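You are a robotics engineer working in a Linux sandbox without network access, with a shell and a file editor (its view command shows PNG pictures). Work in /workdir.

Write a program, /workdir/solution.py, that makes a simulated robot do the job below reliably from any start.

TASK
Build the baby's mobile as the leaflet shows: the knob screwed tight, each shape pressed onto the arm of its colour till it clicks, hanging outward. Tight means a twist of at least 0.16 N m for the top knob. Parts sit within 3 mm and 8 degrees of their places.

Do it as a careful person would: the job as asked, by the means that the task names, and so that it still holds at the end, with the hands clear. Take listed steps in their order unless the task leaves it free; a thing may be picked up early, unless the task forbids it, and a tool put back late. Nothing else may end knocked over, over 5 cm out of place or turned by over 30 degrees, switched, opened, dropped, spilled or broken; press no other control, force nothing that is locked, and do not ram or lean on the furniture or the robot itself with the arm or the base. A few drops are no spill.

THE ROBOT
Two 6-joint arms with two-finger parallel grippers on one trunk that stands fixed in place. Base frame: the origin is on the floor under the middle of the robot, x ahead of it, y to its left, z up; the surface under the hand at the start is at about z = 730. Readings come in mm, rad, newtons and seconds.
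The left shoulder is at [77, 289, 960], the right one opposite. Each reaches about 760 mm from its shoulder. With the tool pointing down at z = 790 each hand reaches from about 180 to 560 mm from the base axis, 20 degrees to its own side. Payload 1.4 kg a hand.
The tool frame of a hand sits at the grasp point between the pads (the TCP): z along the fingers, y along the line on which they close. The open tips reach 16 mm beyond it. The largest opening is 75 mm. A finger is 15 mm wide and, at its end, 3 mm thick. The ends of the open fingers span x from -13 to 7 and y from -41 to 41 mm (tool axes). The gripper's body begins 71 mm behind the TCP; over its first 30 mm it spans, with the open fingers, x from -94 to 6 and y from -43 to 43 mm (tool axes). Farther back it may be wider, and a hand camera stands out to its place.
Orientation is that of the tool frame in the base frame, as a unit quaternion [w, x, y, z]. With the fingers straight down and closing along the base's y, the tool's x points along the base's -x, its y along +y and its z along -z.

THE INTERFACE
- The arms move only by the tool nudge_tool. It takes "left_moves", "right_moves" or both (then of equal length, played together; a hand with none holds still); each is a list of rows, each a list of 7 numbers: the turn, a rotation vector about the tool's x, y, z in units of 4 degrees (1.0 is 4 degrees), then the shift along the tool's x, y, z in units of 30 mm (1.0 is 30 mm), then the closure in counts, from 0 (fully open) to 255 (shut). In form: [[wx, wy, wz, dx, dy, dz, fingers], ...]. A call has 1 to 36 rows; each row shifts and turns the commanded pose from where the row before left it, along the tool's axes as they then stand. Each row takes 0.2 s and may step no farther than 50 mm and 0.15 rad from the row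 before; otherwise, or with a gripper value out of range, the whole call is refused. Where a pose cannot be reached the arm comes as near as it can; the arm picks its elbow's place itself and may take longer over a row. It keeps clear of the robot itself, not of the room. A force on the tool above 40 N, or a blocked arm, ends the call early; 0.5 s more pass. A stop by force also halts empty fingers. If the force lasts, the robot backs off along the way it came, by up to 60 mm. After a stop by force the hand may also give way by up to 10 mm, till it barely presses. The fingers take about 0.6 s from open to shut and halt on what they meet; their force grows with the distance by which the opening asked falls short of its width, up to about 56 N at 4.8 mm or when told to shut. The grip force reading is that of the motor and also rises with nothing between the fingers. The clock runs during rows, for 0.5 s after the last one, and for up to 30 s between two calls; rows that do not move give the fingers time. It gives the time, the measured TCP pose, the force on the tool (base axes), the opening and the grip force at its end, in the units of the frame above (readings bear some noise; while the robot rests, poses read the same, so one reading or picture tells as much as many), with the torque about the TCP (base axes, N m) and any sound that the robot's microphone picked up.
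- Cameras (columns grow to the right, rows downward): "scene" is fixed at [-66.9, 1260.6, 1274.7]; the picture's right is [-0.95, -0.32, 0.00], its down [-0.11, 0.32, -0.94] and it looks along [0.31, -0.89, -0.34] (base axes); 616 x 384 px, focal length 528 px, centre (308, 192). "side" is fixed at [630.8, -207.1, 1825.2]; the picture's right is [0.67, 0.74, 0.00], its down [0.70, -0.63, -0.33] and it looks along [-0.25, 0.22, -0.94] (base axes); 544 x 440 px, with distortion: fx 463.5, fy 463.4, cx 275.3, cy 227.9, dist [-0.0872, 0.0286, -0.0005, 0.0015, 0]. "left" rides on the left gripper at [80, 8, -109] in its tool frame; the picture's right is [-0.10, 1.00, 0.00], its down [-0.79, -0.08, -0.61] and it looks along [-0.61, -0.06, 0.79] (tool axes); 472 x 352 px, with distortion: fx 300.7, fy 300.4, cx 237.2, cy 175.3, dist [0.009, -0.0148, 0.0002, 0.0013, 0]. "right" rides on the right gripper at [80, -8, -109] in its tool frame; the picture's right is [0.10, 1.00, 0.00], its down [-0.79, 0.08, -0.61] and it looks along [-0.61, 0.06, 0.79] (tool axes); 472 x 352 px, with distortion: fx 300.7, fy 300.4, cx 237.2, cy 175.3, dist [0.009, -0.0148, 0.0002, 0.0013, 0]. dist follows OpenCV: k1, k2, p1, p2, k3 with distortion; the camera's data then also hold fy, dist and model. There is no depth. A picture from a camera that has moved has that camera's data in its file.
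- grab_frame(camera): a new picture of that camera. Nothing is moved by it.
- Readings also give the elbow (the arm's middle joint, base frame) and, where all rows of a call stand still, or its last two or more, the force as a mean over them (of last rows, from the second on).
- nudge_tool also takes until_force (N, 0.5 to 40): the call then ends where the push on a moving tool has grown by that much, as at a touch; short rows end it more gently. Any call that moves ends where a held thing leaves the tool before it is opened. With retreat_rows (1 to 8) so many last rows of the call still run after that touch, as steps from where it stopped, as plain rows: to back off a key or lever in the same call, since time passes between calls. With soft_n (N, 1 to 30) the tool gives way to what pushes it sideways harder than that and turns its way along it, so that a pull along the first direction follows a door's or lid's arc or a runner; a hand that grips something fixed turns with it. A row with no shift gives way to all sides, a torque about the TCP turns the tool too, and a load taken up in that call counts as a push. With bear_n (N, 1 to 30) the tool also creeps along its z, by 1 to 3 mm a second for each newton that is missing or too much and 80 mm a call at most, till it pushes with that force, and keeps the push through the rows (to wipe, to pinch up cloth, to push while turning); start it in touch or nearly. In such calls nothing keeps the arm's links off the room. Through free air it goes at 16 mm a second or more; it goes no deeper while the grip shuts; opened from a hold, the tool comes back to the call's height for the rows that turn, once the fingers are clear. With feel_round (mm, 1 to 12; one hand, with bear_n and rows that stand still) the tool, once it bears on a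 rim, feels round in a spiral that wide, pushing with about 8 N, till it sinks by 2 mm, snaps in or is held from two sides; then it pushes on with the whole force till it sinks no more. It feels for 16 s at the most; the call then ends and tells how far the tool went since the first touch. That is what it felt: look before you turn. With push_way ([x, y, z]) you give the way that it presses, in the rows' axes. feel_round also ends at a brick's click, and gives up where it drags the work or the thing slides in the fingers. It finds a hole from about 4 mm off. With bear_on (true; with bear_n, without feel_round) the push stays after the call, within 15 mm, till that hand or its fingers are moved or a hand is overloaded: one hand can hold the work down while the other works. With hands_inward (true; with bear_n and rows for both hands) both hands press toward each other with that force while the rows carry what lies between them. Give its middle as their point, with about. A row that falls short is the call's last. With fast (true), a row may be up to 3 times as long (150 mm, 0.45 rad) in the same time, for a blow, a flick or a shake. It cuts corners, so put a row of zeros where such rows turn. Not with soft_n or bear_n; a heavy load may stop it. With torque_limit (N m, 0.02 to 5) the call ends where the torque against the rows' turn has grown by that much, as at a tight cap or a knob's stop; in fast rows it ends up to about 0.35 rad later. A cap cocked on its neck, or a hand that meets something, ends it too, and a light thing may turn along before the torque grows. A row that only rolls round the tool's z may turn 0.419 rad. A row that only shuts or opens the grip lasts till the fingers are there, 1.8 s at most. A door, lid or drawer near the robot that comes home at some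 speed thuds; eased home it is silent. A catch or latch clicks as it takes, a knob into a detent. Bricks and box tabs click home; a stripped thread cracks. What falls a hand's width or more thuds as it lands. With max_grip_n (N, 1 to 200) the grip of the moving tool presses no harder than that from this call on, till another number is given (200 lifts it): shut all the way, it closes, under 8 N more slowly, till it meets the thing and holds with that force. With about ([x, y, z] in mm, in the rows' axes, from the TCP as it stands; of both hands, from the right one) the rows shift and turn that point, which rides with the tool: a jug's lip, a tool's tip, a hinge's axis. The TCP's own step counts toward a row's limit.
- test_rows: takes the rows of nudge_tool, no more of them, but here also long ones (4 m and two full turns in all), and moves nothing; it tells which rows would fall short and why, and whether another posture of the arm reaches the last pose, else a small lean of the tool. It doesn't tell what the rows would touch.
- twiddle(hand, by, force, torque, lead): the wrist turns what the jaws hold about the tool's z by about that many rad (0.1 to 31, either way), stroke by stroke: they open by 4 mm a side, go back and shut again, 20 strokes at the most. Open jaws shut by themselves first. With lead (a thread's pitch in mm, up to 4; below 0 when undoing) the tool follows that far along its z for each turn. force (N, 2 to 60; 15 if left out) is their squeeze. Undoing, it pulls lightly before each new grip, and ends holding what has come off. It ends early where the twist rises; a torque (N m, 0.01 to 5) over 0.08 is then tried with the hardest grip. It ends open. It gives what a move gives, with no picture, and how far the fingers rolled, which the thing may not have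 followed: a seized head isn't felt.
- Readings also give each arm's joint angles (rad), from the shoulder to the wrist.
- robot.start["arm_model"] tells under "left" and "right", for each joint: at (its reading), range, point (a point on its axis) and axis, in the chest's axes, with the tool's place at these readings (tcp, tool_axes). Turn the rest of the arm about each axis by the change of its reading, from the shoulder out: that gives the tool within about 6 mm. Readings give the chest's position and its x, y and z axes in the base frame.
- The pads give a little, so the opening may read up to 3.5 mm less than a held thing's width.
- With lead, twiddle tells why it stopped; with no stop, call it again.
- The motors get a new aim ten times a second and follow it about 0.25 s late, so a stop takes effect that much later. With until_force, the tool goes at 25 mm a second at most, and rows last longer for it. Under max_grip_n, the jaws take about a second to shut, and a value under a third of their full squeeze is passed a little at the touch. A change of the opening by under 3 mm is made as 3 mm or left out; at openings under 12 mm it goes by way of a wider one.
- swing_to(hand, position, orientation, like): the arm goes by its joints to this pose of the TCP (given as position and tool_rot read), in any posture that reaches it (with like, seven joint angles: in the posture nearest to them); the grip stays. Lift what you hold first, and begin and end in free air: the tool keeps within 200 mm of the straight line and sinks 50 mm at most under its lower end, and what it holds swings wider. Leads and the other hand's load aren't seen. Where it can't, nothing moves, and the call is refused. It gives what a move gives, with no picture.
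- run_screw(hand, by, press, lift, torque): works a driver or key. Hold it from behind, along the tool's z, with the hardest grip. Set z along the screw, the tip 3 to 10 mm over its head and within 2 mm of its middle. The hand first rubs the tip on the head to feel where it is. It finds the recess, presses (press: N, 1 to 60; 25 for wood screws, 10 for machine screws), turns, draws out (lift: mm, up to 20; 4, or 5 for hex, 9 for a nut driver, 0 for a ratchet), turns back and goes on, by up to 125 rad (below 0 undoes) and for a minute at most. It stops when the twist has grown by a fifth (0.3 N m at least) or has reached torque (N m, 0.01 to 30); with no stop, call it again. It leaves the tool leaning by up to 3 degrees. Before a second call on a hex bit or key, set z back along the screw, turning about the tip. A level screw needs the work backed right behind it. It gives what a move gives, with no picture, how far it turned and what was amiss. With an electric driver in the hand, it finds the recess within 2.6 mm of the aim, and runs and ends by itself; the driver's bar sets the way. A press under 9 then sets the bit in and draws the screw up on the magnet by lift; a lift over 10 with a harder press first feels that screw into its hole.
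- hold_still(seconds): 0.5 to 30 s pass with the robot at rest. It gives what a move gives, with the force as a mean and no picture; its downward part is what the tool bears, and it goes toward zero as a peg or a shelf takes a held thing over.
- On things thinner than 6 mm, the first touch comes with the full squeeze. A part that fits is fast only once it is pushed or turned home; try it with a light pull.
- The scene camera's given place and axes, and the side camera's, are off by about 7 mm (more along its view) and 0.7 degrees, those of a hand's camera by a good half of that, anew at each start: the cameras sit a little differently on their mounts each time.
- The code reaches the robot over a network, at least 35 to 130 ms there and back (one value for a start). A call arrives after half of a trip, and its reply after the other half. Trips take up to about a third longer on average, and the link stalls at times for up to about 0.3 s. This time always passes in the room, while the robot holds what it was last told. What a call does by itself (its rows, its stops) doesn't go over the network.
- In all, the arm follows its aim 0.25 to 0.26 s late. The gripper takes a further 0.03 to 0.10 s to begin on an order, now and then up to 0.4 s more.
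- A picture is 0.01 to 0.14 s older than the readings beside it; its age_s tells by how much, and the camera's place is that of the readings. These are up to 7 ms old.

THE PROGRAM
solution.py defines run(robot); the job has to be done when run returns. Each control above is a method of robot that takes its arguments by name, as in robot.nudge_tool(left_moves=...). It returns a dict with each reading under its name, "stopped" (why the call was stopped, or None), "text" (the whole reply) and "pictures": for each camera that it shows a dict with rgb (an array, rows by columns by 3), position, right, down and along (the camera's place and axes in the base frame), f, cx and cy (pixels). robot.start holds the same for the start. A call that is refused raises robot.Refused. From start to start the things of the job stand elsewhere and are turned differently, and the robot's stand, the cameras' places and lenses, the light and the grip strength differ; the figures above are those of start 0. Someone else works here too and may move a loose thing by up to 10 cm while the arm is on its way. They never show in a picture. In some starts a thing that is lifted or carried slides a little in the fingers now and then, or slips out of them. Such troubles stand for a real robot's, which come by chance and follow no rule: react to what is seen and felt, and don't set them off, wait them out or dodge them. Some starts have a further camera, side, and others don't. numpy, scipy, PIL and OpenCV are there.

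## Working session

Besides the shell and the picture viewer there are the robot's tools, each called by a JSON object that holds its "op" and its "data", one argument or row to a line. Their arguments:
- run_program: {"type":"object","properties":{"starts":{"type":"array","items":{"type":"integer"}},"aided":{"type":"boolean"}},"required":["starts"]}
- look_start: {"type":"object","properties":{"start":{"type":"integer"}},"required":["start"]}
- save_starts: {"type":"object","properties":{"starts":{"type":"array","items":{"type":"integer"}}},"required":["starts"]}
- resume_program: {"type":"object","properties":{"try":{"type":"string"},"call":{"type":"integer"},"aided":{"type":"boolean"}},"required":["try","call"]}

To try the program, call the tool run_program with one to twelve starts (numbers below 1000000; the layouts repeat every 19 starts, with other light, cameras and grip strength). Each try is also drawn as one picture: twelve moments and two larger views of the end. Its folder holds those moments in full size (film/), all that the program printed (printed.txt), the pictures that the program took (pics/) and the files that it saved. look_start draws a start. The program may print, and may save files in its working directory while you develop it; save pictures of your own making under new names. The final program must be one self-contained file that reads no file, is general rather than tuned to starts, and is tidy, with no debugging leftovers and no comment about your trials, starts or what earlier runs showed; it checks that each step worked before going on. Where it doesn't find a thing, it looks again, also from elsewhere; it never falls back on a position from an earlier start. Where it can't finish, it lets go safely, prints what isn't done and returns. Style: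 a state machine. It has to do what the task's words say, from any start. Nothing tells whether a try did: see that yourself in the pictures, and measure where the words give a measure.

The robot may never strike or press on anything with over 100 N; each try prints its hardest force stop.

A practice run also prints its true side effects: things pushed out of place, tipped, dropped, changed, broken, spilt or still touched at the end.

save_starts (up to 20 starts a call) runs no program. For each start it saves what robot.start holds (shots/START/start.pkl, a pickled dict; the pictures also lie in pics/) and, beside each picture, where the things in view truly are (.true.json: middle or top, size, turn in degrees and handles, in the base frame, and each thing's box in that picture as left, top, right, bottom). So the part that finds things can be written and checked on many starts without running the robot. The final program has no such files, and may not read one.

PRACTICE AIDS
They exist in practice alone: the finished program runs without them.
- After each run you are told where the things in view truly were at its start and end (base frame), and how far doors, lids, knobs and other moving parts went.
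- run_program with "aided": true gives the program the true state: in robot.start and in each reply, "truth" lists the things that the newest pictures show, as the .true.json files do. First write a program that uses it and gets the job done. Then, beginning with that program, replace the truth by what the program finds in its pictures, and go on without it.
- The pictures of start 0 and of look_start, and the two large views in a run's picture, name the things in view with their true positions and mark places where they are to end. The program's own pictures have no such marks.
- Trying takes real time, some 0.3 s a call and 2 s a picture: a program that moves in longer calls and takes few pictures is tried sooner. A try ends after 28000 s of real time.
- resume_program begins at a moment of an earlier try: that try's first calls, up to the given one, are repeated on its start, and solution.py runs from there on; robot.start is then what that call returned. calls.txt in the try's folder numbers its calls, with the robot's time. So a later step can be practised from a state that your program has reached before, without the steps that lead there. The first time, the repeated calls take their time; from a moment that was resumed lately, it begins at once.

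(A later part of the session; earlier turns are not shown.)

```bash
cd /workdir; cat src/d_est.py src/g_move.py src/h_look.py
```

```text
# ---------------------------------------------------------------------------------------------------------------------
# What is known: a Kalman filter over the things' poses and the arms' errors

BASE_ERROR = np.diag(np.array([14, 4, 6, 0.3 * DEGREE, 0.5 * DEGREE, 0.3 * DEGREE]) ** 2)
JOINT_ERROR = np.diag((np.array([0.7, 0.9, 1.2, 2.3, 2.3, 2.3]) * DEGREE) ** 2)
SLACK = spread(0.7, 0.7, 0.14, 0.14)
PLAY = spread(0.2, 0.2, 0.05, 0.05)


class World:
    """Each entry of the state has six numbers: a twist on a pose, or an amount for each joint of an arm.

    A thing's pose is kept relative to its parent: None for the room, a side for a hand, or another thing. An arm's
    true pose follows from its readings by the errors of its base, its joints' offsets, their sag under weight and a
    slack that stands for all the rest and is forgotten as the arm moves on.
    """

    def __init__(self):
        errors = [(side, error) for side in SIDES for error in ("base", "offset", "sag", "slack", "camera")]
        self.slot = {key: slice(6 * k, 6 * k + 6) for k, key in enumerate(errors + list(MODELS))}
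        self.cov = np.zeros((6 * len(self.slot),) * 2)
        self.value, self.parent, self.joints, self.opening = {}, {}, {}, {}
        self.clutter, self.best_view, self.balance = [], {}, dict.fromkeys(SIDES, np.ones(3, np.float32))
        for side in SIDES:
            self.reset((side, "base"), frame((0, 0, -2.5), LEFT * -0.7 * DEGREE), BASE_ERROR)
            self.reset((side, "offset"), np.zeros(6), JOINT_ERROR)
            self.reset((side, "sag"), np.array([0, 0.03, 0.06, 0.5, 1.1, 0]) * DEGREE,
                       np.diag((np.array([0, 0.04, 0.1, 0.4, 0.5, 0]) * DEGREE) ** 2))
            self.reset((side, "slack"), np.eye(4), SLACK)
            self.reset((side, "camera"), camera_mount(side), spread(2.6, 5, 0.3, 0.3))
            self.parent[side, "camera"] = side

    def __contains__(self, name):
        return name in self.parent

    def things(self):
        return [name for name in MODELS if name in self]

    def children(self, parent):
        return [name for name in self.things() if self.parent[name] == parent]

    def root(self, name):
        """The thing that this one is built on, or itself."""
        return self.root(self.parent[name]) if self.parent[name] in MODELS else name

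    def reset(self, key, value, cov):
        slot = self.slot[key]
        self.value[key] = value
        self.cov[slot], self.cov[:, slot] = 0, 0
        self.cov[slot, slot] = cov

    def add(self, name, parent, pose, cov):
        self.parent[name], self.best_view[name] = parent, 0
        self.reset(name, pose, cov)

    def forget(self, name):
        for child in self.children(name):
            self.forget(child)
        self.parent.pop(name, None)

    def loosen(self, key, cov):
        self.cov[self.slot[key], self.slot[key]] += cov

    def distrust(self, side):
        self.loosen((side, "base"), 0.2 * BASE_ERROR)
        self.loosen((side, "offset"), 0.2 * JOINT_ERROR)

    def read(self, side, joints, opening):
        """Takes in an arm's new readings."""
        travel = norm(joints - self.joints.get(side, joints))
        self.joints[side], self.opening[side] = joints, opening
        if travel > 0.002:
            key, kept = (side, "slack"), np.exp(-travel / 0.7)
            self.value[key] = untwist(kept * twist(self.value[key]))
            self.cov[self.slot[key]] *= kept
            self.cov[:, self.slot[key]] *= kept
            self.loosen(key, (1 - kept ** 2) * SLACK + min(1.0, travel / 0.03) * PLAY)

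    def base(self, side):
        return frame(SHOULDERS[side]) @ self.value[side, "base"] @ frame(-SHOULDERS[side])

    def bend(self, side, joints):
        return self.value[side, "offset"] + self.value[side, "sag"] * weight_torques(side, joints)

    def joints_for(self, side, pose):
        """The readings at which the tool truly has this pose."""
        true = arm_joints(side, inverse(self.base(side)) @ pose @ inverse(self.value[side, "slack"]))
        return true - self.bend(side, true - self.value[side, "offset"])

    def rough_joints(self, side, poses):
        """As joints_for, for an array of poses and to within a degree."""
        return arm_joints(side, inverse(self.base(side)) @ poses) - self.bend(side, self.joints[side])

    def chain(self, side, joints):
        """Where the joints and the tool truly are at these readings."""
        base = self.base(side)
        points, axes, tool = arm_chain(side, joints + self.bend(side, joints))
        return carried(base, points), axes @ base[:3, :3].T, base @ tool @ self.value[side, "slack"]

    def pose(self, key):
        if key is None:
            return np.eye(4)
        if key in SIDES:
            return self.chain(key, self.joints[key])[2]
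        return self.pose(self.parent[key]) @ self.value[key]

    def relative(self, viewer, key):
        return inverse(self.pose(viewer)) @ self.pose(key)

    def slope(self, key):
        """How the pose of a thing, a tool or a camera changes with the state, as a twist in its own frame."""
        slope = np.zeros((6, len(self.cov)))
        if key in SIDES:
            points, axes, tool = self.chain(key, self.joints[key])
            by_joint = adjoint(inverse(tool)) @ np.hstack([np.cross(points, axes), axes]).T
            slope[:, self.slot[key, "base"]] = adjoint(inverse(tool) @ self.base(key) @ frame(SHOULDERS[key]))
            slope[:, self.slot[key, "offset"]] = by_joint
            slope[:, self.slot[key, "sag"]] = by_joint * weight_torques(key, self.joints[key])
            slope[:, self.slot[key, "slack"]] = np.eye(6)
        elif key is not None:
            slope = adjoint(inverse(self.value[key])) @ self.slope(self.parent[key])
            slope[:, self.slot[key]] = np.eye(6)
        return slope

    def relative_slope(self, viewer, key):
        return self.slope(key) - adjoint(self.relative(key, viewer)) @ self.slope(viewer)

    def doubt(self, viewer, key):
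        """The covariance of one pose as seen from another."""
        slope = self.relative_slope(viewer, key)
        return slope @ self.cov @ slope.T

    def attach(self, name, parent, cov):
        """From now on the thing moves with another parent; cov tells how far it may have shifted in the change."""
        slope, pose, slot = self.relative_slope(parent, name), self.relative(parent, name), self.slot[name]
        self.cov[slot] = slope @ self.cov
        self.cov[:, slot] = self.cov @ slope.T
        self.parent[name], self.value[name] = parent, pose
        self.loosen(name, cov)

    def observe(self, viewer, key, pose, information, gradient=np.zeros(6)):
        """Takes in a measurement of one pose as seen from another: the Hessian and gradient of its cost near pose."""
        before, change = dict(self.value), np.zeros(len(self.cov))
        for _ in range(3):
            slope = self.relative_slope(viewer, key)
            reach = self.cov @ slope.T
            gain = reach @ np.linalg.inv(np.eye(6) + information @ slope @ reach)
            change = -gain @ (gradient + information @ (between(pose, self.relative(viewer, key)) - slope @ change))
            for entry, value in before.items():
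                step = change[self.slot[entry]]
                self.value[entry] = value + step if value.ndim == 1 else value @ untwist(step)
        self.cov -= gain @ information @ reach.T
        self.cov = (self.cov + self.cov.T) / 2

    def rest(self, name):
        """Takes in that a thing stands level on the ground."""
        pose = self.pose(name)
        level = turned(pose, swing(pose[:3, 2], UP))
        level[2, 3] = self.ground(pose[:3, 3])
        self.observe(None, name, level, np.linalg.inv(spread(1000, 0.3, 0.15, 1000)))

    def ground(self, points):
        """The height of the board or the table under each point."""
        if "board" not in self:
            return np.full(points.shape[:-1], BOARD_Z)
        on_board = (np.abs(carried(inverse(self.value["board"]), points)[..., :2]) < BOARD_HALF).all(-1)
        return np.where(on_board, BOARD_Z, TABLE_Z)


# ---------------------------------------------------------------------------------------------------------------------
# Moving

# How far each joint trails its command while it moves, and how far it stands off it on average.
LAG = np.array([1.0, 4.0, 2.0, 9.0, 10.0, 12.0]) / 1000
DROOP = np.array([0.0, 0.0, -4.0, 0.0, 0.0, 0.0]) / 1000
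STIFFNESS = np.array([300.0, 300.0, 300.0, 24.0, 24.0, 10.0])  # N m for each rad
VIEW_RISE = -17  # degrees by which a camera looks past its target, so that the fingers don't hide it
PARKED = np.array([-0.35, -0.1, 1.65, 1.5, np.pi / 2, 0])


class Setback(Exception):
    """A step has gone wrong, and the state machine has to take stock."""


class Cell:
    """The robot's two hands and what they know of the world."""

    def __init__(self, robot):
        self.robot, self.world = robot, World()
        self.take(robot.start)
        self.hands = {side: Hand(self, side) for side in SIDES}

    def take(self, reply):
        self.reply = reply
        for side in SIDES:
            self.world.read(side, arm_joints(side, self.read_pose(side)), max(0.0, reply[side + "_opening"]))
        return reply

    def read_pose(self, side):
        w, x, y, z = self.reply[side + "_tool_rot"]
        return frame(self.reply[side + "_position"], Rotation.from_quat([x, y, z, w]).as_matrix())


class Hand:
    def __init__(self, cell, side):
        self.cell, self.world, self.side = cell, cell.world, side
        self.command, self.closure, self.heading, self.droop = cell.read_pose(side), 0, np.zeros(6), DROOP

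    @property
    def other(self):
        return self.cell.hands[OTHER[self.side]]

    @property
    def pose(self):
        return self.world.pose(self.side)

    @property
    def joints(self):
        return self.world.joints[self.side]

    @property
    def opening(self):
        return self.world.opening[self.side]

    @property
    def force(self):
        reply = self.cell.reply
        return np.array(reply.get(self.side + "_mean force", reply[self.side + "_force"]), float)

    def play(self, poses, rest=1, **options):
        """Sends the command through these poses, one a row, and lets it rest for some rows."""
        poses = [self.command] + list(poses)
        poses += poses[-1:] * rest
        steps = [between(a, b) for a, b in zip(poses, poses[1:])]
        rows = [[*(step[3:] / (4 * DEGREE)).round(5).tolist(), *(step[:3] / 30).round(5).tolist(), self.closure]
                for step in steps]
        for first in range(0, len(rows), 36):
            reply = self.cell.take(self.cell.robot.nudge_tool(**{self.side + "_moves": rows[first:first + 36]}, **options))
            trouble = reply["stopped"] or next((reply[key] for key in reply if "out of reach" in key), None)
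            if trouble:
                self.command = self.cell.read_pose(self.side)
                raise Setback(f"the {self.side} hand was stopped: {trouble}")
        self.command = poses[-1]
        return reply

    def resync(self):
        """After a call that has moved the command by an unknown amount, sets it anew to where the hand is."""
        self.command = tool_pose(self.side, self.joints + self.droop)
        x, y, z, w = Rotation.from_matrix(self.command[:3, :3]).as_quat().tolist()
        self.cell.take(self.cell.robot.swing_to(hand=self.side, position=self.command[:3, 3].tolist(), orientation=[w, x, y, z],
                                                like=self.cell.reply[self.side + "_joint angles"]))

    def aim(self, joints, coming_from):
        """The command with which the joints come to rest at these readings."""
        self.heading = np.where(np.abs(joints - coming_from) > LAG / 2, np.sign(joints - coming_from), self.heading)
        return joints + self.droop + 0.8 * LAG * self.heading

    def learn(self, gain=0.5):
        """After a move through free air, notes how far the joints stand off their command."""
        offset = arm_joints(self.side, self.command) - self.joints - 0.8 * LAG * self.heading
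        self.droop = self.droop + gain * (offset - self.droop)

    def make_room(self, joints, gap=45):
        """Parks the other hand, if it is empty and this one would come near it at these readings."""
        if not self.world.children(self.other.side):
            alone, both = (Obstacles(self.world, self.side, other_arm=flag).gaps(joints, self.opening) for flag in (False, True))
            if (both < np.minimum(alone, (0, FAR / 2, gap, gap)) - 0.1).any():
                self.other.travel(PARKED, polite=True)

    def travel(self, joints, margin=14.0, polite=False):
        """Goes to these joint readings by a route that keeps clear of everything; if polite, the other hand stays."""
        if leeway(joints) < -0.03:
            raise Setback(f"out of the {self.side} hand's reach")
        if not polite:
            self.make_room(joints)
        path = Obstacles(self.world, self.side).route(self.joints, joints, self.opening, margin)
        if path is None and not polite and not self.world.children(self.other.side):
            self.other.travel(PARKED, polite=True)
            path = Obstacles(self.world, self.side).route(self.joints, joints, self.opening, margin / 2)
        if path is None:
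            raise Setback(f"no way for the {self.side} hand")
        path = [arm_joints(self.side, self.command)] + path[1:-1] + [self.aim(joints, path[-2])]
        pace = 60 if self.world.children(self.side) else 85
        poses = []
        for start, end in zip(path, path[1:]):
            count = int(max(2, LEVERS @ np.abs(end - start) / pace))
            while True:
                parts = np.linspace(0, 1, count + 1)
                leg = [tool_pose(self.side, start + (end - start) * part) for part in
                       0.5 * parts + 0.25 * (1 - np.cos(np.pi * parts))]
                steps = np.array([between(a, b) for a, b in zip(leg, leg[1:])])
                if norm(steps[:, :3], axis=1).max() < 45 and norm(steps[:, 3:], axis=1).max() < 0.14:
                    break
                count += 1
            poses += leg[1:]
        self.play(poses, rest=2)
        self.learn()

    def glide(self, command, step=12.0, **options):
        """Takes the command straight to another one, by this many mm a row."""
        change = between(self.command, command)
        count = int(max(norm(change[:3]) / step, norm(change[3:]) / (step / 200))) + 1
        return self.play([self.command @ untwist(change * k / count) for k in range(1, count + 1)], **options)

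    def line(self, pose, step=12.0, free=True, **options):
        """Goes straight to a true pose; free tells that nothing will be touched there."""
        joints = self.world.joints_for(self.side, pose)
        if leeway(joints) < -0.03:
            raise Setback(f"out of the {self.side} hand's reach")
        self.glide(tool_pose(self.side, self.aim(joints, self.joints)), step, **options)
        if free:
            self.learn()

    def pushing(self, pose, force, point=(0, 0, 0)):
        """The command with which the tool, held up at this true pose, pushes with a force at a point of its frame."""
        joints = self.world.joints_for(self.side, pose)
        if leeway(joints) < -0.03:
            raise Setback(f"out of the {self.side} hand's reach")
        points, axes, tool = self.world.chain(self.side, joints)
        torques = np.cross(axes, carried(tool, np.asarray(point, float)) - points) @ force / 1000
        return tool_pose(self.side, joints + self.droop + torques / STIFFNESS)

    def creep(self, change, gain=0.9):
        """Changes the joints by a little, with an extra for the friction in those that turn back."""
        if np.isnan(change).any():
            raise Setback(f"out of the {self.side} hand's reach")
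        heading = np.where(np.abs(change) > LAG / 4, np.sign(change), self.heading)
        change, self.heading = gain * change + 0.7 * LAG * (heading - self.heading), heading
        self.glide(tool_pose(self.side, arm_joints(self.side, self.command) + change), 4)

    def settle(self, pose, point=(0, 0, 0), within=0.8, degrees=0.8, tries=6):
        """Corrects the command till a point of the tool frame is where the true pose has it. Gives the error left."""
        point = np.asarray(point, float)
        for attempt in range(tries + 1):
            points, axes, tool = self.world.chain(self.side, self.joints)
            error = carried(pose, point) - carried(tool, point)
            askew = norm(between(tool, pose)[3:]) > degrees * DEGREE and attempt < tries - 2
            if attempt == tries or (norm(error * (1, 1, 0.6)) < within and not askew):
                return error
            if askew:
                change = self.world.joints_for(self.side, pose) - self.joints
            else:
                levers = np.cross(axes[:3], carried(tool, point) - points[:3])
                change = np.append(np.linalg.solve(levers @ levers.T + 900 * np.eye(3), levers @ error), np.zeros(3))
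            self.creep(change)
            self.learn(0.3)

    def open(self, opening=FULL_OPENING):
        closure = int(np.clip(round(255 * (1 - opening / FULL_OPENING)), 0, 255))
        if closure != self.closure:
            self.closure = closure
            self.play([], rest=2)

    def grip(self, newtons=200):
        self.closure = 255
        self.play([], rest=5, max_grip_n=newtons)

    def sight(self):
        return Sight(self.world, self.side, self.cell.robot.grab_frame(camera=self.side)["pictures"][self.side])

    def look(self, skip=()):
        sight = self.sight()
        sight.study(skip)
        return sight

    def vantage(self, targets, distances, direction=UP, within=60, avoid=(), through=()):
        """Joint readings from which the camera has a clear view of some points, or None.

        The view comes from near one direction and across those to avoid. The things named in through may be in its way.
        """
        world, targets = self.world, np.atleast_2d(targets)
        ways = RANDOM.normal(size=(40000, 3))
        ways /= norm(ways, axis=1, keepdims=True)
        ways = ways[ways @ unit(direction) > np.cos(within * DEGREE)][:6000]
        rolls = np.cross(ways, RANDOM.normal(size=ways.shape))
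        rolls /= norm(rolls, axis=1, keepdims=True)
        lengths = RANDOM.uniform(*distances, len(ways))
        eyes = np.tile(np.eye(4), (len(ways), 1, 1))
        eyes[:, :3] = np.stack([rolls, np.cross(rolls, ways), -ways, targets.mean(0) + ways * lengths[:, None]], 2)
        tools = eyes @ spin(AHEAD, VIEW_RISE) @ inverse(world.value[self.side, "camera"])
        joints = world.rough_joints(self.side, tools)
        cost = (posture_cost(joints) + np.abs(np.nan_to_num(joints) - self.joints) @ LEVERS / 1500
                + 1.5 * lengths / distances[0] + np.arccos(ways @ unit(direction)) / (within * DEGREE))
        for way in avoid:
            cost += 4 * np.maximum(0, np.abs(ways @ unit(way)) - 0.35)
        obstacles, screens = Obstacles(world, self.side), Obstacles(world, self.side, dict.fromkeys(through))
        order = np.argsort(cost)[:np.isfinite(cost).sum()]
        order = order[obstacles.roomy(tools[order], self.opening)]
        for k in order[:400]:
            lines = np.linspace(targets, eyes[k, :3, 3], 40)[3:-4].reshape(-1, 3)
            if screens.tree.query(lines, distance_upper_bound=8)[0].min() > 7 and screens.off_fixed(lines).min() > 5:
                if obstacles.spare(joints[k], self.opening, np.array([20, 20, 22, 20])) > 0:
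                    return world.joints_for(self.side, tools[k])
        return None
# ---------------------------------------------------------------------------------------------------------------------
# Looking round

# Where the left hand's camera stands and what it looks at; the right hand's views are the mirror image.
OVERVIEW = (250, 300, 1130), (470, 300)
VIEWS = [((300, 200, 1080), (450, 30)), ((390, 230, 1040), (620, 150)), ((380, 380, 1050), (570, 470)),
         ((300, 390, 1060), (330, 430)), ((300, 250, 1060), (320, 210))]


def view_joints(world, side, eye, target):
    """The readings at which a hand's camera stands at the eye and has the target in the middle of its view."""
    eye, target = (np.array(point) * (1, SIDES[side], 1) for point in (eye, (*target, BOARD_Z)))
    along = unit(target - eye)
    right = unit(np.cross(UP, target - SHOULDERS[side]))
    right = unit(right - along * (right @ along))
    camera = frame(eye, np.stack([right, np.cross(along, right), along], 1)) @ spin(AHEAD, -10)
    return np.clip(world.joints_for(side, camera @ inverse(world.value[side, "camera"])), LOWEST + 0.05, HIGHEST - 0.05)


def find_board(world, sights):
    """Puts the board over the felt that the pictures show, with its posts at the end where they fit best."""
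    points = np.concatenate([sight.felt() for sight in sights])
    if len(points) < 500:
        return False
    corners = cv2.boxPoints(cv2.minAreaRect(points[:, :2].astype(np.float32))).astype(float)
    length = max(corners[1] - corners[0], corners[2] - corners[1], key=norm)
    best = 0, None
    for way in (length, -length):
        pose = frame((*corners.mean(0), BOARD_Z), UP * np.arctan2(way[1], way[0]))
        world.add("board", None, pose, spread(30, 0.01, 0.01, 3))
        matches = [sight.compare("board") for sight in sights]
        best = max(best, (sum(match.support * match.length for match in matches if convincing(match)), pose),
                   key=lambda entry: entry[0])
    world.forget("board")
    if best[1] is not None:
        world.add("board", None, best[1], spread(30, 0.01, 0.01, 3))
    return "board" in world
```

```bash
cd /workdir; cat src/e_vis.py
```

```text
# ---------------------------------------------------------------------------------------------------------------------
# Seeing

# Hue in degrees, saturation and least brightness of each colour; a later entry overrides an earlier one.
PALETTE = [("green", (63, 148), (0.12, 1), 0.04), ("wood", (21, 55), (0.28, 1), 0.25), ("white", (20, 89), (0, 0.28), 0.3),
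           ("white", (-15, 345), (0, 0.12), 0.45), ("pink", (-15, 19), (0.15, 1), 0.2), ("red", (-15, 20), (0.6, 1), 0.12),
           ("orange", (20, 29), (0.46, 1), 0.3), ("orange", (20, 34.5), (0.7, 1), 0.22), ("yellow", (43.5, 62), (0.7, 1), 0.27),
           ("yellow", (43.5, 60), (0.45, 1), 0.6), ("teal", (149, 186), (0.26, 1), 0.08), ("blue", (186, 235), (0.16, 1), 0.08),
           ("purple", (250, 345), (0.15, 1), 0.08)]
FELT = np.array([52, 71, 42])  # its colour once a camera is balanced
LAST_ROW = 262  # farther down, a hand's camera sees little but its own gripper
SWELL = 0.3  # pixels
WOBBLE = spread(0.2, 0.1, 0.7, 1.0)  # of the mast in its socket
RANDOM = np.random.default_rng(1)

Outline = namedtuple("Outline", "points round normals outer colours lengths share")
Match = namedtuple("Match", "pose information gradient support filled clean surprise length share")


class Picture:
    """A picture without its lens's distortion, with a colour's number for each pixel."""

    def __init__(self, shot, balance):
        self.focal = np.array([shot["f"], shot.get("fy", shot["f"])])
        self.centre = np.array([shot["cx"], shot["cy"]]) - 0.5
        lens = np.array([[self.focal[0], 0, self.centre[0]], [0, self.focal[1], self.centre[1]], [0, 0, 1]])
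        rgb = np.asarray(shot["rgb"], np.float32) / 255
        maps = cv2.initUndistortRectifyMap(lens, np.array(shot.get("dist", [0.0] * 5)), None, lens, rgb.shape[1::-1],
                                           cv2.CV_32FC1)
        self.rgb = cv2.remap(rgb, *maps, cv2.INTER_CUBIC, borderMode=cv2.BORDER_REPLICATE).clip(0, 1) * balance
        self.light = 255 * self.rgb
        self.size = np.array([rgb.shape[1], LAST_ROW])
        hue, saturation, value = cv2.split(cv2.cvtColor(cv2.GaussianBlur(self.rgb, (0, 0), 0.7), cv2.COLOR_RGB2HSV))
        hue = (hue + 15) % 360 - 15
        self.vivid = (saturation > 0.68) & (value > 0.2) & (hue > 32)
        self.labels = np.zeros(hue.shape, np.uint8)
        for colour, (hue0, hue1), (saturation0, saturation1), least in PALETTE:
            fits = (hue >= hue0) & (hue < hue1) & (saturation >= saturation0) & (saturation <= saturation1)
            self.labels[fits & (value > least)] = COLOURS.index(colour)
        self.blurs = {}

    def pixels(self, points):
        return points[..., :2] / np.maximum(points[..., 2:], 1e-3) * self.focal + self.centre

    def rays(self, pixels):
        flat = (np.atleast_2d(pixels) - self.centre) / self.focal
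        return np.column_stack([flat, np.ones(len(flat))])

    def shows(self, pixels, border=3):
        return ((pixels > border) & (pixels < self.size - 1 - border)).all(-1)

    def share_of(self, colours, pixels, blur):
        """How much there is of each colour round the pixel that goes with it; pixels is (tries, colours, 2)."""
        shares = np.zeros(pixels.shape[:2], np.float32)
        for colour in np.unique(colours):
            if (colour, blur) not in self.blurs:
                self.blurs[colour, blur] = cv2.GaussianBlur((self.labels == colour).astype(np.float32), (0, 0), blur)
            at = np.ascontiguousarray(pixels[:, colours == colour], np.float32)
            shares[:, colours == colour] = cv2.remap(self.blurs[colour, blur], at, None, cv2.INTER_LINEAR,
                                                     borderMode=cv2.BORDER_REPLICATE)
        return shares

    def project(self, outline, pose):
        """The outline's pixels, and how they move with a twist of the pose."""
        seen = carried(pose, outline.points)
        by_point = np.concatenate([np.tile(np.eye(2), (len(seen), 1, 1)), -(seen[:, :2] / seen[:, 2:])[:, :, None]], 2)
        by_shift = by_point * (self.focal / seen[:, 2:])[:, :, None] @ pose[:3, :3]
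        slopes = np.concatenate([by_shift, np.cross(outline.points[:, None], by_shift)], 2)
        slopes[outline.round, :, 5] = 0
        return self.pixels(seen), slopes

    def outline(self, model, pose, screens):
        """The samples of the model's edges that show in the picture; screens are meshes that may hide them."""
        seen = carried(pose, model.points)
        facing = np.einsum("nki,ni->nk", model.normals[model.sides], inverse(pose)[:3, 3] - model.points) > 0
        outer = facing[:, 0] != facing[:, 1]
        keep = np.flatnonzero((outer | (model.sharp & facing[:, 0])) & (seen[:, 2] > 15))
        keep = keep[first_hit(seen[keep, :2] / seen[keep, 2:], carried(pose, model.verts), model.faces) > seen[keep, 2] - 0.3]
        whole = max(1, outer[keep].sum())
        keep = keep[self.shows(self.pixels(seen[keep]))]
        for screen in screens:
            keep = keep[first_hit(seen[keep, :2] / seen[keep, 2:], *screen) > seen[keep, 2] - 1.0]
        along = self.pixels(seen[keep] + model.steps[keep] @ pose[:3, :3].T) - self.pixels(seen[keep])
        lengths = norm(along, axis=1) + 1e-9
        normals = along[:, ::-1] * (1, -1) / lengths[:, None] * np.where(facing[keep, 0], -1, 1)[:, None]
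        colours = model.colours[np.where(facing[keep, 0], model.sides[keep, 0], model.sides[keep, 1])]
        return Outline(model.points[keep], model.round[keep], normals, outer[keep], colours, np.minimum(lengths, 6),
                       outer[keep].sum() / whole)

    def edges(self, outline, pixels, reach):
        """For each sample, how far along its normal the likeliest edge lies, and that edge's contrast."""
        steps = np.arange(-np.ceil(2.5 * reach + 3), np.ceil(2.5 * reach + 3) + 0.1, 0.5)
        at = (pixels[:, None] + outline.normals[:, None] * steps[:, None]).astype(np.float32)
        aside = (0.8 * outline.normals[:, None, ::-1] * (1, -1)).astype(np.float32)
        profile = sum(cv2.remap(self.light, at + k * aside, None, cv2.INTER_CUBIC, borderMode=cv2.BORDER_REPLICATE)
                      for k in (-1, 0, 1)) / 3
        contrast = norm(profile[:, 4:] - profile[:, 2:-2], axis=2)[:, :-2]
        contrast = np.pad(contrast, ((0, 0), (3, 3)))
        own = self.share_of(outline.colours, at.transpose(1, 0, 2), 0.6).T
        agreement = (0.3 + np.roll(own, 3, 1)) * (1.3 - np.roll(own, -3, 1))
        peaks = (contrast > np.roll(contrast, 1, 1)) & (contrast >= np.roll(contrast, -1, 1))
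        score = peaks * np.sqrt(contrast) * np.exp(-0.5 * (steps / (1.3 * reach)) ** 2)
        best = (score * np.where(outline.outer[:, None], agreement, 1))[:, 4:-4].argmax(1) + 4
        before, top, after = (contrast[np.arange(len(best)), best + k] for k in (-1, 0, 1))
        offset = steps[best] + (0.25 * (before - after) / np.minimum(before - 2 * top + after, -1e-6)).clip(-0.5, 0.5)
        return offset, top * peaks[np.arange(len(best)), best]

    def search(self, model, pose, cov, screens):
        """Brings the model's silhouette roughly over the patch of its colours, within what cov allows."""
        guess, stiffness, reach = pose, np.linalg.inv(cov), None
        for blur in (16, 8, 4, 4, 2, 2):
            outline = self.outline(model, guess, screens)
            pick = np.flatnonzero(outline.outer)
            pick = pick[::len(pick) // 70 + 1]
            if len(pick) < 6:
                break
            pixels, slopes = (part[pick] for part in self.project(outline, guess))
            motion = np.einsum("nki,nkj->ij", slopes, slopes) / (2 * len(pick))
            if np.trace(motion @ cov) < (0.8 * blur) ** 2:
                continue
            scatter = 1.7 * cov if reach is None else np.linalg.inv(stiffness + motion / reach ** 2)
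            tries = RANDOM.standard_normal((500, 6)) @ np.linalg.cholesky(scatter).T * RANDOM.uniform(0.2, 1.2, (500, 1))
            tries[0] = 0
            at, step = pixels + np.einsum("nki,ti->tnk", slopes, tries), outline.normals[pick] * blur
            colours = outline.colours[pick]
            score = (self.share_of(colours, at - step, blur) - self.share_of(colours, at + step, blur)).mean(1)
            away = tries + between(pose, guess)
            score = 30 * score / max(score.max(), 0.02) - 0.5 * np.einsum("ti,ij,tj->t", away, stiffness, away)
            guess, reach = guess @ untwist(tries[np.argsort(score)[-4:]].mean(0)), 0.8 * blur
        return guess

    def match(self, model, pose, cov, screens):
        """Fits the model's edges to the picture's, from a pose with this covariance. None if too little of it shows."""
        cov = cov + spread(0.02, 0.02, 0.01, 0.01)
        guess, stiffness = self.search(model, pose, cov, screens), np.linalg.inv(cov)
        for reach in (2.5, 1.8, 1.2, 0.9, 0.8):
            if reach in (2.5, 1.2):
                outline = self.outline(model, guess, screens)
                if outline.lengths[outline.outer].sum() < 30:
                    return None
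            pixels, slopes = self.project(outline, guess)
            offset, contrast = self.edges(outline, pixels, reach)
            slopes = np.einsum("nk,nki->ni", outline.normals, slopes)
            trust = outline.lengths * np.clip((contrast - 2.5) / 12, 0, 1) * np.where(outline.outer, 1, 0.5 / reach)
            trust /= 0.35 ** 2 * max(6, trust.sum() / 35)
            away, step, swell = between(pose, guess), np.zeros(6), 0.0
            for scale in (1.0, 0.6, 0.45):
                weights = trust / (1 + ((offset - slopes @ step - swell * outline.outer) / (scale * reach)) ** 2)
                # Blur swells or shrinks the whole silhouette alike, which must not be taken for a change of distance.
                swelling = weights * outline.outer / (weights @ outline.outer + 1 / SWELL ** 2)
                weighted = slopes * weights[:, None] - np.outer(swelling, (weights * outline.outer) @ slopes)
                information = weighted.T @ slopes
                step = np.linalg.solve(information + stiffness, weighted.T @ offset - stiffness @ away)
                swell = swelling @ (offset - slopes @ step)
            guess, offset = guess @ untwist(step), offset - slopes @ step
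        counted = outline.lengths * outline.outer * (outline.colours != COLOURS.index("steel"))
        inside, outside = self.share_of(outline.colours, pixels + np.multiply.outer((-1.8, 2.5), outline.normals), 0.6)
        support, filled, clean = (counted @ value / max(counted.sum(), 1) for value in
                                  ((np.abs(offset) < 0.9) & (contrast > 4), inside > 0.35, outside < 0.5))
        away = between(pose, guess)
        return Match(guess, information, -weighted.T @ offset, support, filled, clean,
                     away @ stiffness @ away, counted.sum(), outline.share)

    def slip(self, model, pose, screens):
        """A twist along the model's slide with which its few telling edges fit clearly better, or None."""
        outline, slide = self.outline(model, pose, screens), np.array(model.slide, float)
        motion = self.project(outline, pose)[1] @ slide
        weights = outline.lengths * (np.sum(motion * outline.normals, 1) / (norm(motion, axis=1) + 1e-9)) ** 2
        telling = weights > 0.25 * outline.lengths
        if weights[telling].sum() < 8:
            return None
        parts = np.linspace(-1, 1, 121)
        at = np.array([self.pixels(carried(pose @ untwist(part * slide), outline.points[telling])) for part in parts])
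        normals, colours = outline.normals[telling], outline.colours[telling]
        inner, outer = (cv2.remap(self.light, (at + k * normals).astype(np.float32), None, cv2.INTER_LINEAR,
                                  borderMode=cv2.BORDER_REPLICATE) for k in (-0.8, 0.8))
        parted = self.share_of(colours, at - 1.8 * normals, 0.6) * (1 - self.share_of(colours, at + 2.2 * normals, 0.6))
        evidence = np.clip((norm(inner - outer, axis=2) - 4) / 30, 0, 1) * np.where(outline.outer[telling], 0.4 + parted, 0.5)
        score = (evidence * self.shows(at)) @ weights[telling]
        best = score.argmax()
        clearly = score[best] > 1.5 * score[57:64].max() + 3 and score[best] > 0.35 * weights[telling].sum()
        return parts[best] * slide if clearly else None


def convincing(match, least=0.6):
    return (match is not None and match.surprise < 30 and match.support >= least
            and 2 * match.support + match.filled >= 3 * least and match.filled >= least - 0.35)


def merit(match):
    return 2 * match.support + match.filled + match.clean - 0.005 * match.surprise


def rest_doubt(world, name, pose):
    """How sure the height and tilt are of a thing that has been found to lie at about this pose."""
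    model, to_board = MODELS[name], inverse(world.pose("board")) @ pose
    inside = (BOARD_HALF - np.abs(carried(to_board, np.vstack([model.mass_centre, model.shell]))[:, :2])).min(1)
    level = inside[0] > 12 or inside.max() < -8
    if name in SHAPES or not level:
        return spread(40, 5, 10, 0.5 if name == "knob" else 30, pose[2, :3])
    return spread(40, 0.5, 0.5, 0.5 if name == "knob" and abs(pose[2, 2]) > 0.9 else 30, pose[2, :3])


class Sight:
    """One picture of a hand's camera, and what it tells the world."""

    def __init__(self, world, side, shot):
        self.world, self.side, self.camera, self.picture = world, side, (side, "camera"), Picture(shot, world.balance[side])
        self.matches, self.missed = {}, {}
        self.fingers = self.cover(side, self.gripper(side), self.gripper(side).faces)

    def gripper(self, side):
        return gripper_model(round(2 * self.world.opening[side]) / 2)

    def screens(self, name, pose):
        """The meshes, in the camera's frame, of all that may stand before a thing at this pose."""
        centre, radius = carried(pose, MODELS[name].middle), MODELS[name].radius
        others = [(other, MODELS[other]) for other in self.world.things() if other != name]
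        screens, view = [], inverse(self.world.pose(self.camera))
        for other, model in others + [(side, self.gripper(side)) for side in SIDES]:
            place = view @ self.world.pose(other)
            middle = carried(place, model.middle)
            angles = [np.arcsin(r / norm(c)) if r < norm(c) else np.pi for c, r in ((centre, radius), (middle, model.radius))]
            if np.arccos(np.clip(unit(centre) @ unit(middle), -1, 1)) < sum(angles) + 0.05:
                screens.append((carried(place, model.verts), model.faces))
        return screens

    def take(self, name, match):
        self.world.observe(self.camera, name, match.pose, match.information, match.gradient)
        self.matches[name] = match
        self.world.best_view[name] = max(self.world.best_view.get(name, 0), match.length * match.support)

    def unslip(self, name, match):
        """Moves a part along its slide if it fits better there, and gives the match to go on with."""
        model, world = MODELS[name], self.world
        slip = model.slide and self.picture.slip(model, match.pose, self.screens(name, match.pose))
        if slip is not None:
            to_ends = np.outer(model.slide, model.slide)
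            pose = match.pose @ untwist(slip)
            better = self.picture.match(model, pose, world.doubt(self.camera, name) + to_ends / 900, self.screens(name, pose))
            if convincing(better) and better.support > match.support:
                world.value[name] = world.value[name] @ untwist(slip)
                world.loosen(name, to_ends / 4)
                return better
        return match

    def calibrate_colours(self):
        """Balances the camera's colours on the board's felt."""
        blobs = self.blobs(self.picture.labels == COLOURS.index("green"), 1500)
        if blobs:
            felt = np.median(self.picture.light[blobs[0][:, 1], blobs[0][:, 0]], 0) / self.world.balance[self.side]
            self.world.balance[self.side] = ((FELT + 40) / (felt + 40)).astype(np.float32)

    def calibrate_mount(self):
        """Measures the camera's seat on the hand from the outline of the empty fingers."""
        match = self.picture.match(self.gripper(self.side), self.world.relative(self.camera, self.side),
                                   self.world.doubt(self.camera, self.side), [])
        if match is not None and match.support > 0.55 and match.surprise < 30:
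            self.take(self.side, match)

    def in_view(self, name):
        points = carried(self.world.relative(self.camera, name), MODELS[name].cloud[:150])
        return np.mean(self.picture.shows(self.picture.pixels(points)) & (points[:, 2] < 750))

    def compare(self, name, extra=0):
        pose = self.world.relative(self.camera, name)
        return self.picture.match(MODELS[name], pose, self.world.doubt(self.camera, name) + extra, self.screens(name, pose))

    def recapture(self, name, key, cov):
        """Seeks a thing near its place, supposing that an entry of the world's state has shifted as cov says."""
        slope = self.world.relative_slope(self.camera, name)[:, self.world.slot[key]]
        match = self.compare(name, slope @ cov @ slope.T)
        if not convincing(match, 0.7) or match.surprise > 16:
            return False
        self.world.loosen(key, cov)
        self.take(name, match)
        return True

    def suspects(self, name):
        """What may have shifted if a thing isn't quite at its place, and how far; the mildest first."""
        world = self.world
        root = world.root(name)
        holder, up = world.parent[root], world.pose(root)[2, :3]
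        if holder in SIDES:
            arm = [((holder, "slack"), spread(2, 2, 0.3, 0.3))] if holder != self.side else []
            return arm + [(root, spread(1.5, 1.5, 2.5, 2.5)), (root, spread(5, 5, 12, 12))]
        if root == name and not world.children(name):
            return [(name, spread(8, 3, 8, 15, up))]
        wobble = [("mast", WOBBLE)] if name != root and root == "foot" else []
        own = [(name, spread(1.5, 3, 3, 6))] if name != root else []
        return wobble + [(root, spread(2, 0.3, 0.4, 2, up))] + own + [(root, spread(8, 0.5, 0.7, 12, up))]

    def realign(self):
        """Seeks the board supposing that less is known of the arm's errors than the world holds."""
        trial = copy.deepcopy(self.world)
        trial.distrust(self.side)
        pose = trial.relative(self.camera, "board")
        match = self.picture.match(MODELS["board"], pose, trial.doubt(self.camera, "board"), self.screens("board", pose))
        if convincing(match, 0.72) and match.length > 250:
            self.world.distrust(self.side)
            self.take("board", match)

    def on_plane(self, pixels, z):
        camera = self.world.pose(self.camera)
        rays = self.picture.rays(pixels) @ camera[:3, :3].T
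        return camera[:3, 3] + rays * ((z - camera[2, 3]) / np.minimum(rays[:, 2], -1e-3))[:, None]

    def cover(self, key, model, faces):
        """The pixels that these faces of a model cover."""
        mask = np.zeros(self.picture.labels.shape, np.uint8)
        corners = carried(self.world.relative(self.camera, key), model.verts)[faces]
        for triangle in self.picture.pixels(corners[corners[:, :, 2].min(1) > 25]).round().astype(np.int32):
            cv2.fillConvexPoly(mask, triangle, 1)
        return mask > 0

    def patches(self, colour, but=None):
        """The patches of a colour that no known thing but one accounts for: pixels, middle and area of each."""
        mask = (self.picture.labels == colour) & ~self.fingers
        for name in self.world.things():
            model = MODELS[name]
            if name != but and colour in model.colours and mask.any() and self.in_view(name) > 0:
                mask &= ~self.cover(name, model, model.faces[model.colours == colour])
        mask = cv2.morphologyEx(mask[:LAST_ROW].astype(np.uint8), cv2.MORPH_OPEN, np.ones((3, 3), np.uint8))
        count, numbers, stats, centres = cv2.connectedComponentsWithStats(mask)
        for k in np.flatnonzero(stats[1:, cv2.CC_STAT_AREA] >= 60) + 1:
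            middle = self.on_plane(centres[k], BOARD_Z + 8)[0]
            depth = carried(inverse(self.world.pose(self.camera)), middle)[2]
            if depth < 640 and 150 < middle[0] < 860 and abs(middle[1]) < 800:
                area = stats[k, cv2.CC_STAT_AREA] * (depth / self.picture.focal[0]) ** 2
                yield np.argwhere(numbers == k)[:, ::-1], middle, area

    def guesses(self, name, patch):
        """Resting poses in which the thing would cover this patch, the best first: score, oddness and pose of each."""
        model, view = MODELS[name], inverse(self.world.pose(self.camera))
        cloud, colours = model.cloud[:220], model.colours[model.cloud_faces[:220]]
        own = colours == model.main_colour
        anchor, spots = cloud[own].mean(0), patch[::len(patch) // 50 + 1]
        near = 1 + 2 * np.sqrt(len(patch) / own.sum())
        posts = carried(self.world.pose("board"), np.array([(x, y, POST_HEIGHT + 1) for x, y in POSTS]))
        tries = []
        for rank, rest in enumerate(model.rests()):
            height = carried(rest, anchor)[2]
            ground = self.world.ground(self.on_plane(patch.mean(0), BOARD_Z + height))[0]
            middle = self.on_plane(patch.mean(0), ground + height)[0]
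            lying = frame(-anchor @ rest[:3, :3].T, rest[:3, :3])
            yaws = range(0, model.yaw_period if abs(rest[2, 2]) > 0.99 else 360, 10)
            tries.append((rest[2, 0] ** 2 < 0.7 if name in SHAPES else rank > 0,
                          [frame(middle) @ spin(UP, yaw) @ lying for yaw in yaws]))
        if name in SHAPES:
            middle = self.on_plane(patch.mean(0), posts[0, 2] + anchor[2])[0]
            tries += [(False, [frame(post) @ spin(UP, yaw) @ spin(LEFT, 5) for yaw in range(0, 360, 10)])
                      for post in posts if norm((post - middle)[:2]) < 55]
        found = []
        for odd, poses in tries:
            pixels = np.array([self.picture.pixels(carried(view @ pose, cloud)) for pose in poses])
            columns, rows = np.clip(pixels, 0, self.picture.size - 1).astype(int).transpose(2, 0, 1)
            shown = self.picture.shows(pixels) & ~self.fingers[rows, columns]
            inside = np.sum(self.picture.share_of(colours, pixels, 1) * shown, 1) / (0.7 * shown.sum(1) + 0.3 * len(cloud))
            gaps = np.array([cKDTree(each[own]).query(spots)[0] for each in pixels])
            score = inside * np.exp(-(gaps / near) ** 2).mean(1)
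            peaks = np.flatnonzero((score >= np.roll(score, 1)) & (score >= np.roll(score, -1)))
            found += [(score[k] - 0.03 * odd, odd, poses[k]) for k in peaks[np.argsort(-score[peaks])[:2]]]
        return sorted(found, key=lambda guess: -guess[0])

    def find(self, name, to_beat=0.0):
        """Seeks a loose part anywhere in the picture, and enters it in the world if it is there."""
        model, view, best = MODELS[name], inverse(self.world.pose(self.camera)), None
        least, most = PATCH_AREAS[kind(name)]
        for patch, _, area in self.patches(model.main_colour, name):
            guesses = self.guesses(name, patch) if least < area < most else []
            for score, odd, pose in guesses[:5]:
                if score < max(0.3, 0.75 * guesses[0][0]):
                    break
                cov = spread(4, 7, 10 if name in SHAPES else 4, 12 if model.yaw_period < 360 else 8, pose[2, :3])
                match = self.picture.match(model, view @ pose, cov, self.screens(name, view @ pose))
                if convincing(match, 0.78) and match.share > 0.6 and match.clean > 0.6:
                    if merit(match) - 0.1 * odd > to_beat:
                        to_beat, best = merit(match) - 0.1 * odd, (pose, match)
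        if best is not None:
            pose, match = best
            self.world.add(name, None, pose, rest_doubt(self.world, name, pose))
            self.take(name, match)
            better = self.unslip(name, match)
            if better is not match:
                self.take(name, better)
        return best is not None

    def blobs(self, mask, least):
        """The pixels of each large patch of a mask, the largest first."""
        mask = cv2.morphologyEx((mask & ~self.fingers)[:LAST_ROW].astype(np.uint8), cv2.MORPH_OPEN, np.ones((3, 3), np.uint8))
        count, numbers, stats, _ = cv2.connectedComponentsWithStats(mask)
        sizes = stats[1:, cv2.CC_STAT_AREA]
        return [np.argwhere(numbers == k + 1)[:, ::-1] for k in np.argsort(-sizes) if sizes[k] >= least]

    def felt(self):
        """Points of the board's felt."""
        blobs = self.blobs(self.picture.labels == COLOURS.index("green"), 1500)
        points = self.on_plane(np.concatenate(blobs + [np.zeros((0, 2))])[::5], BOARD_Z)
        return points[(points[:, 0] > 120) & (points[:, 0] < 800) & (np.abs(points[:, 1]) < 800)]

    def find_leaflet(self):
        """Takes the near edge of each large white patch for the leaflet's lower edge, till the leaflet fits."""
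        view = inverse(self.world.pose(self.camera))
        for blob in self.blobs(self.picture.labels == COLOURS.index("white"), 2500):
            points = self.on_plane(blob, TABLE_Z)
            edge = points[points[:, 0] < np.percentile(points[:, 0], 0.3) + 25]
            for aside in (0, -110, 110) if 450 < edge[0, 0] < 950 else ():
                pose = frame((edge[:, 0].mean() - 12, (edge[:, 1].min() + edge[:, 1].max()) / 2 + aside, TABLE_Z))
                cov = np.diag(np.array([15, 55, 0.5, 0.3 * DEGREE, 1 * DEGREE, 4 * DEGREE]) ** 2)
                match = self.picture.match(MODELS["leaflet"], view @ pose, cov, self.screens("leaflet", view @ pose))
                if convincing(match) and match.length > 300 and match.information[1, 1] > 0.5:
                    self.world.add("leaflet", None, pose, cov)
                    self.take("leaflet", match)
                    return

    def note_clutter(self):
        """Takes each large vivid patch beside the board for a heap that the arms have to keep off."""
        for blob in self.blobs(self.picture.vivid, 1200):
            points = self.on_plane(blob, TABLE_Z + 45)
            (x, y), radius = cv2.minEnclosingCircle(points[:, :2].astype(np.float32))
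            centre = np.array([x, y, TABLE_Z])
            if 60 < radius < 190 and x > 300 and self.world.ground(centre) == TABLE_Z:
                self.world.clutter.append((centre, 115.0))

    def follow(self, name):
        """Refines a known thing's pose, and seeks it again if it has moved. Notes it as missed if it ought to show."""
        world, match = self.world, self.compare(name) if self.in_view(name) > 0.08 else None
        if match is None:
            return
        loose = name in PARTS and world.parent[name] is None and not world.children(name)
        if convincing(match):
            doubtful = loose and match.support < 0.85 and match.share > 0.7 and match.length > 0.8 * world.best_view[name]
            if not (doubtful and self.find(name, merit(match) + 0.15)):
                self.take(name, match if world.children(name) else self.unslip(name, match))
        elif name == "board":
            self.realign()
        elif name in PARTS and match.share > 0.25 and match.length > 70:
            if not (loose and self.find(name)) and not any(self.recapture(name, *each) for each in self.suspects(name)):
                self.missed[name] = match

    def study(self, skip=()):
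        """Follows all known things, the surest first, and seeks the parts that aren't known."""
        for name in sorted(self.world.things(), key=lambda n: (n != "board", np.trace(self.world.doubt(self.camera, n)))):
            if name not in skip:
                self.follow(name)
        for name, match in self.missed.items():
            loose = name in PARTS and self.world.parent[name] is None and not self.world.children(name)
            if loose and match.filled < 0.35 and match.support < 0.6 and match.share > 0.45:
                self.world.forget(name)
        for name in PARTS:
            if name not in self.world:
                self.find(name)


# The least and the most that each kind of part shows of its main colour, in square mm.
PATCH_AREAS = {"foot": (6000, 24000), "mast": (1500, 9000), "disc": (350, 3600), "arm": (500, 3600), "knob": (300, 1500),
               "shape": (250, 4500)}
```

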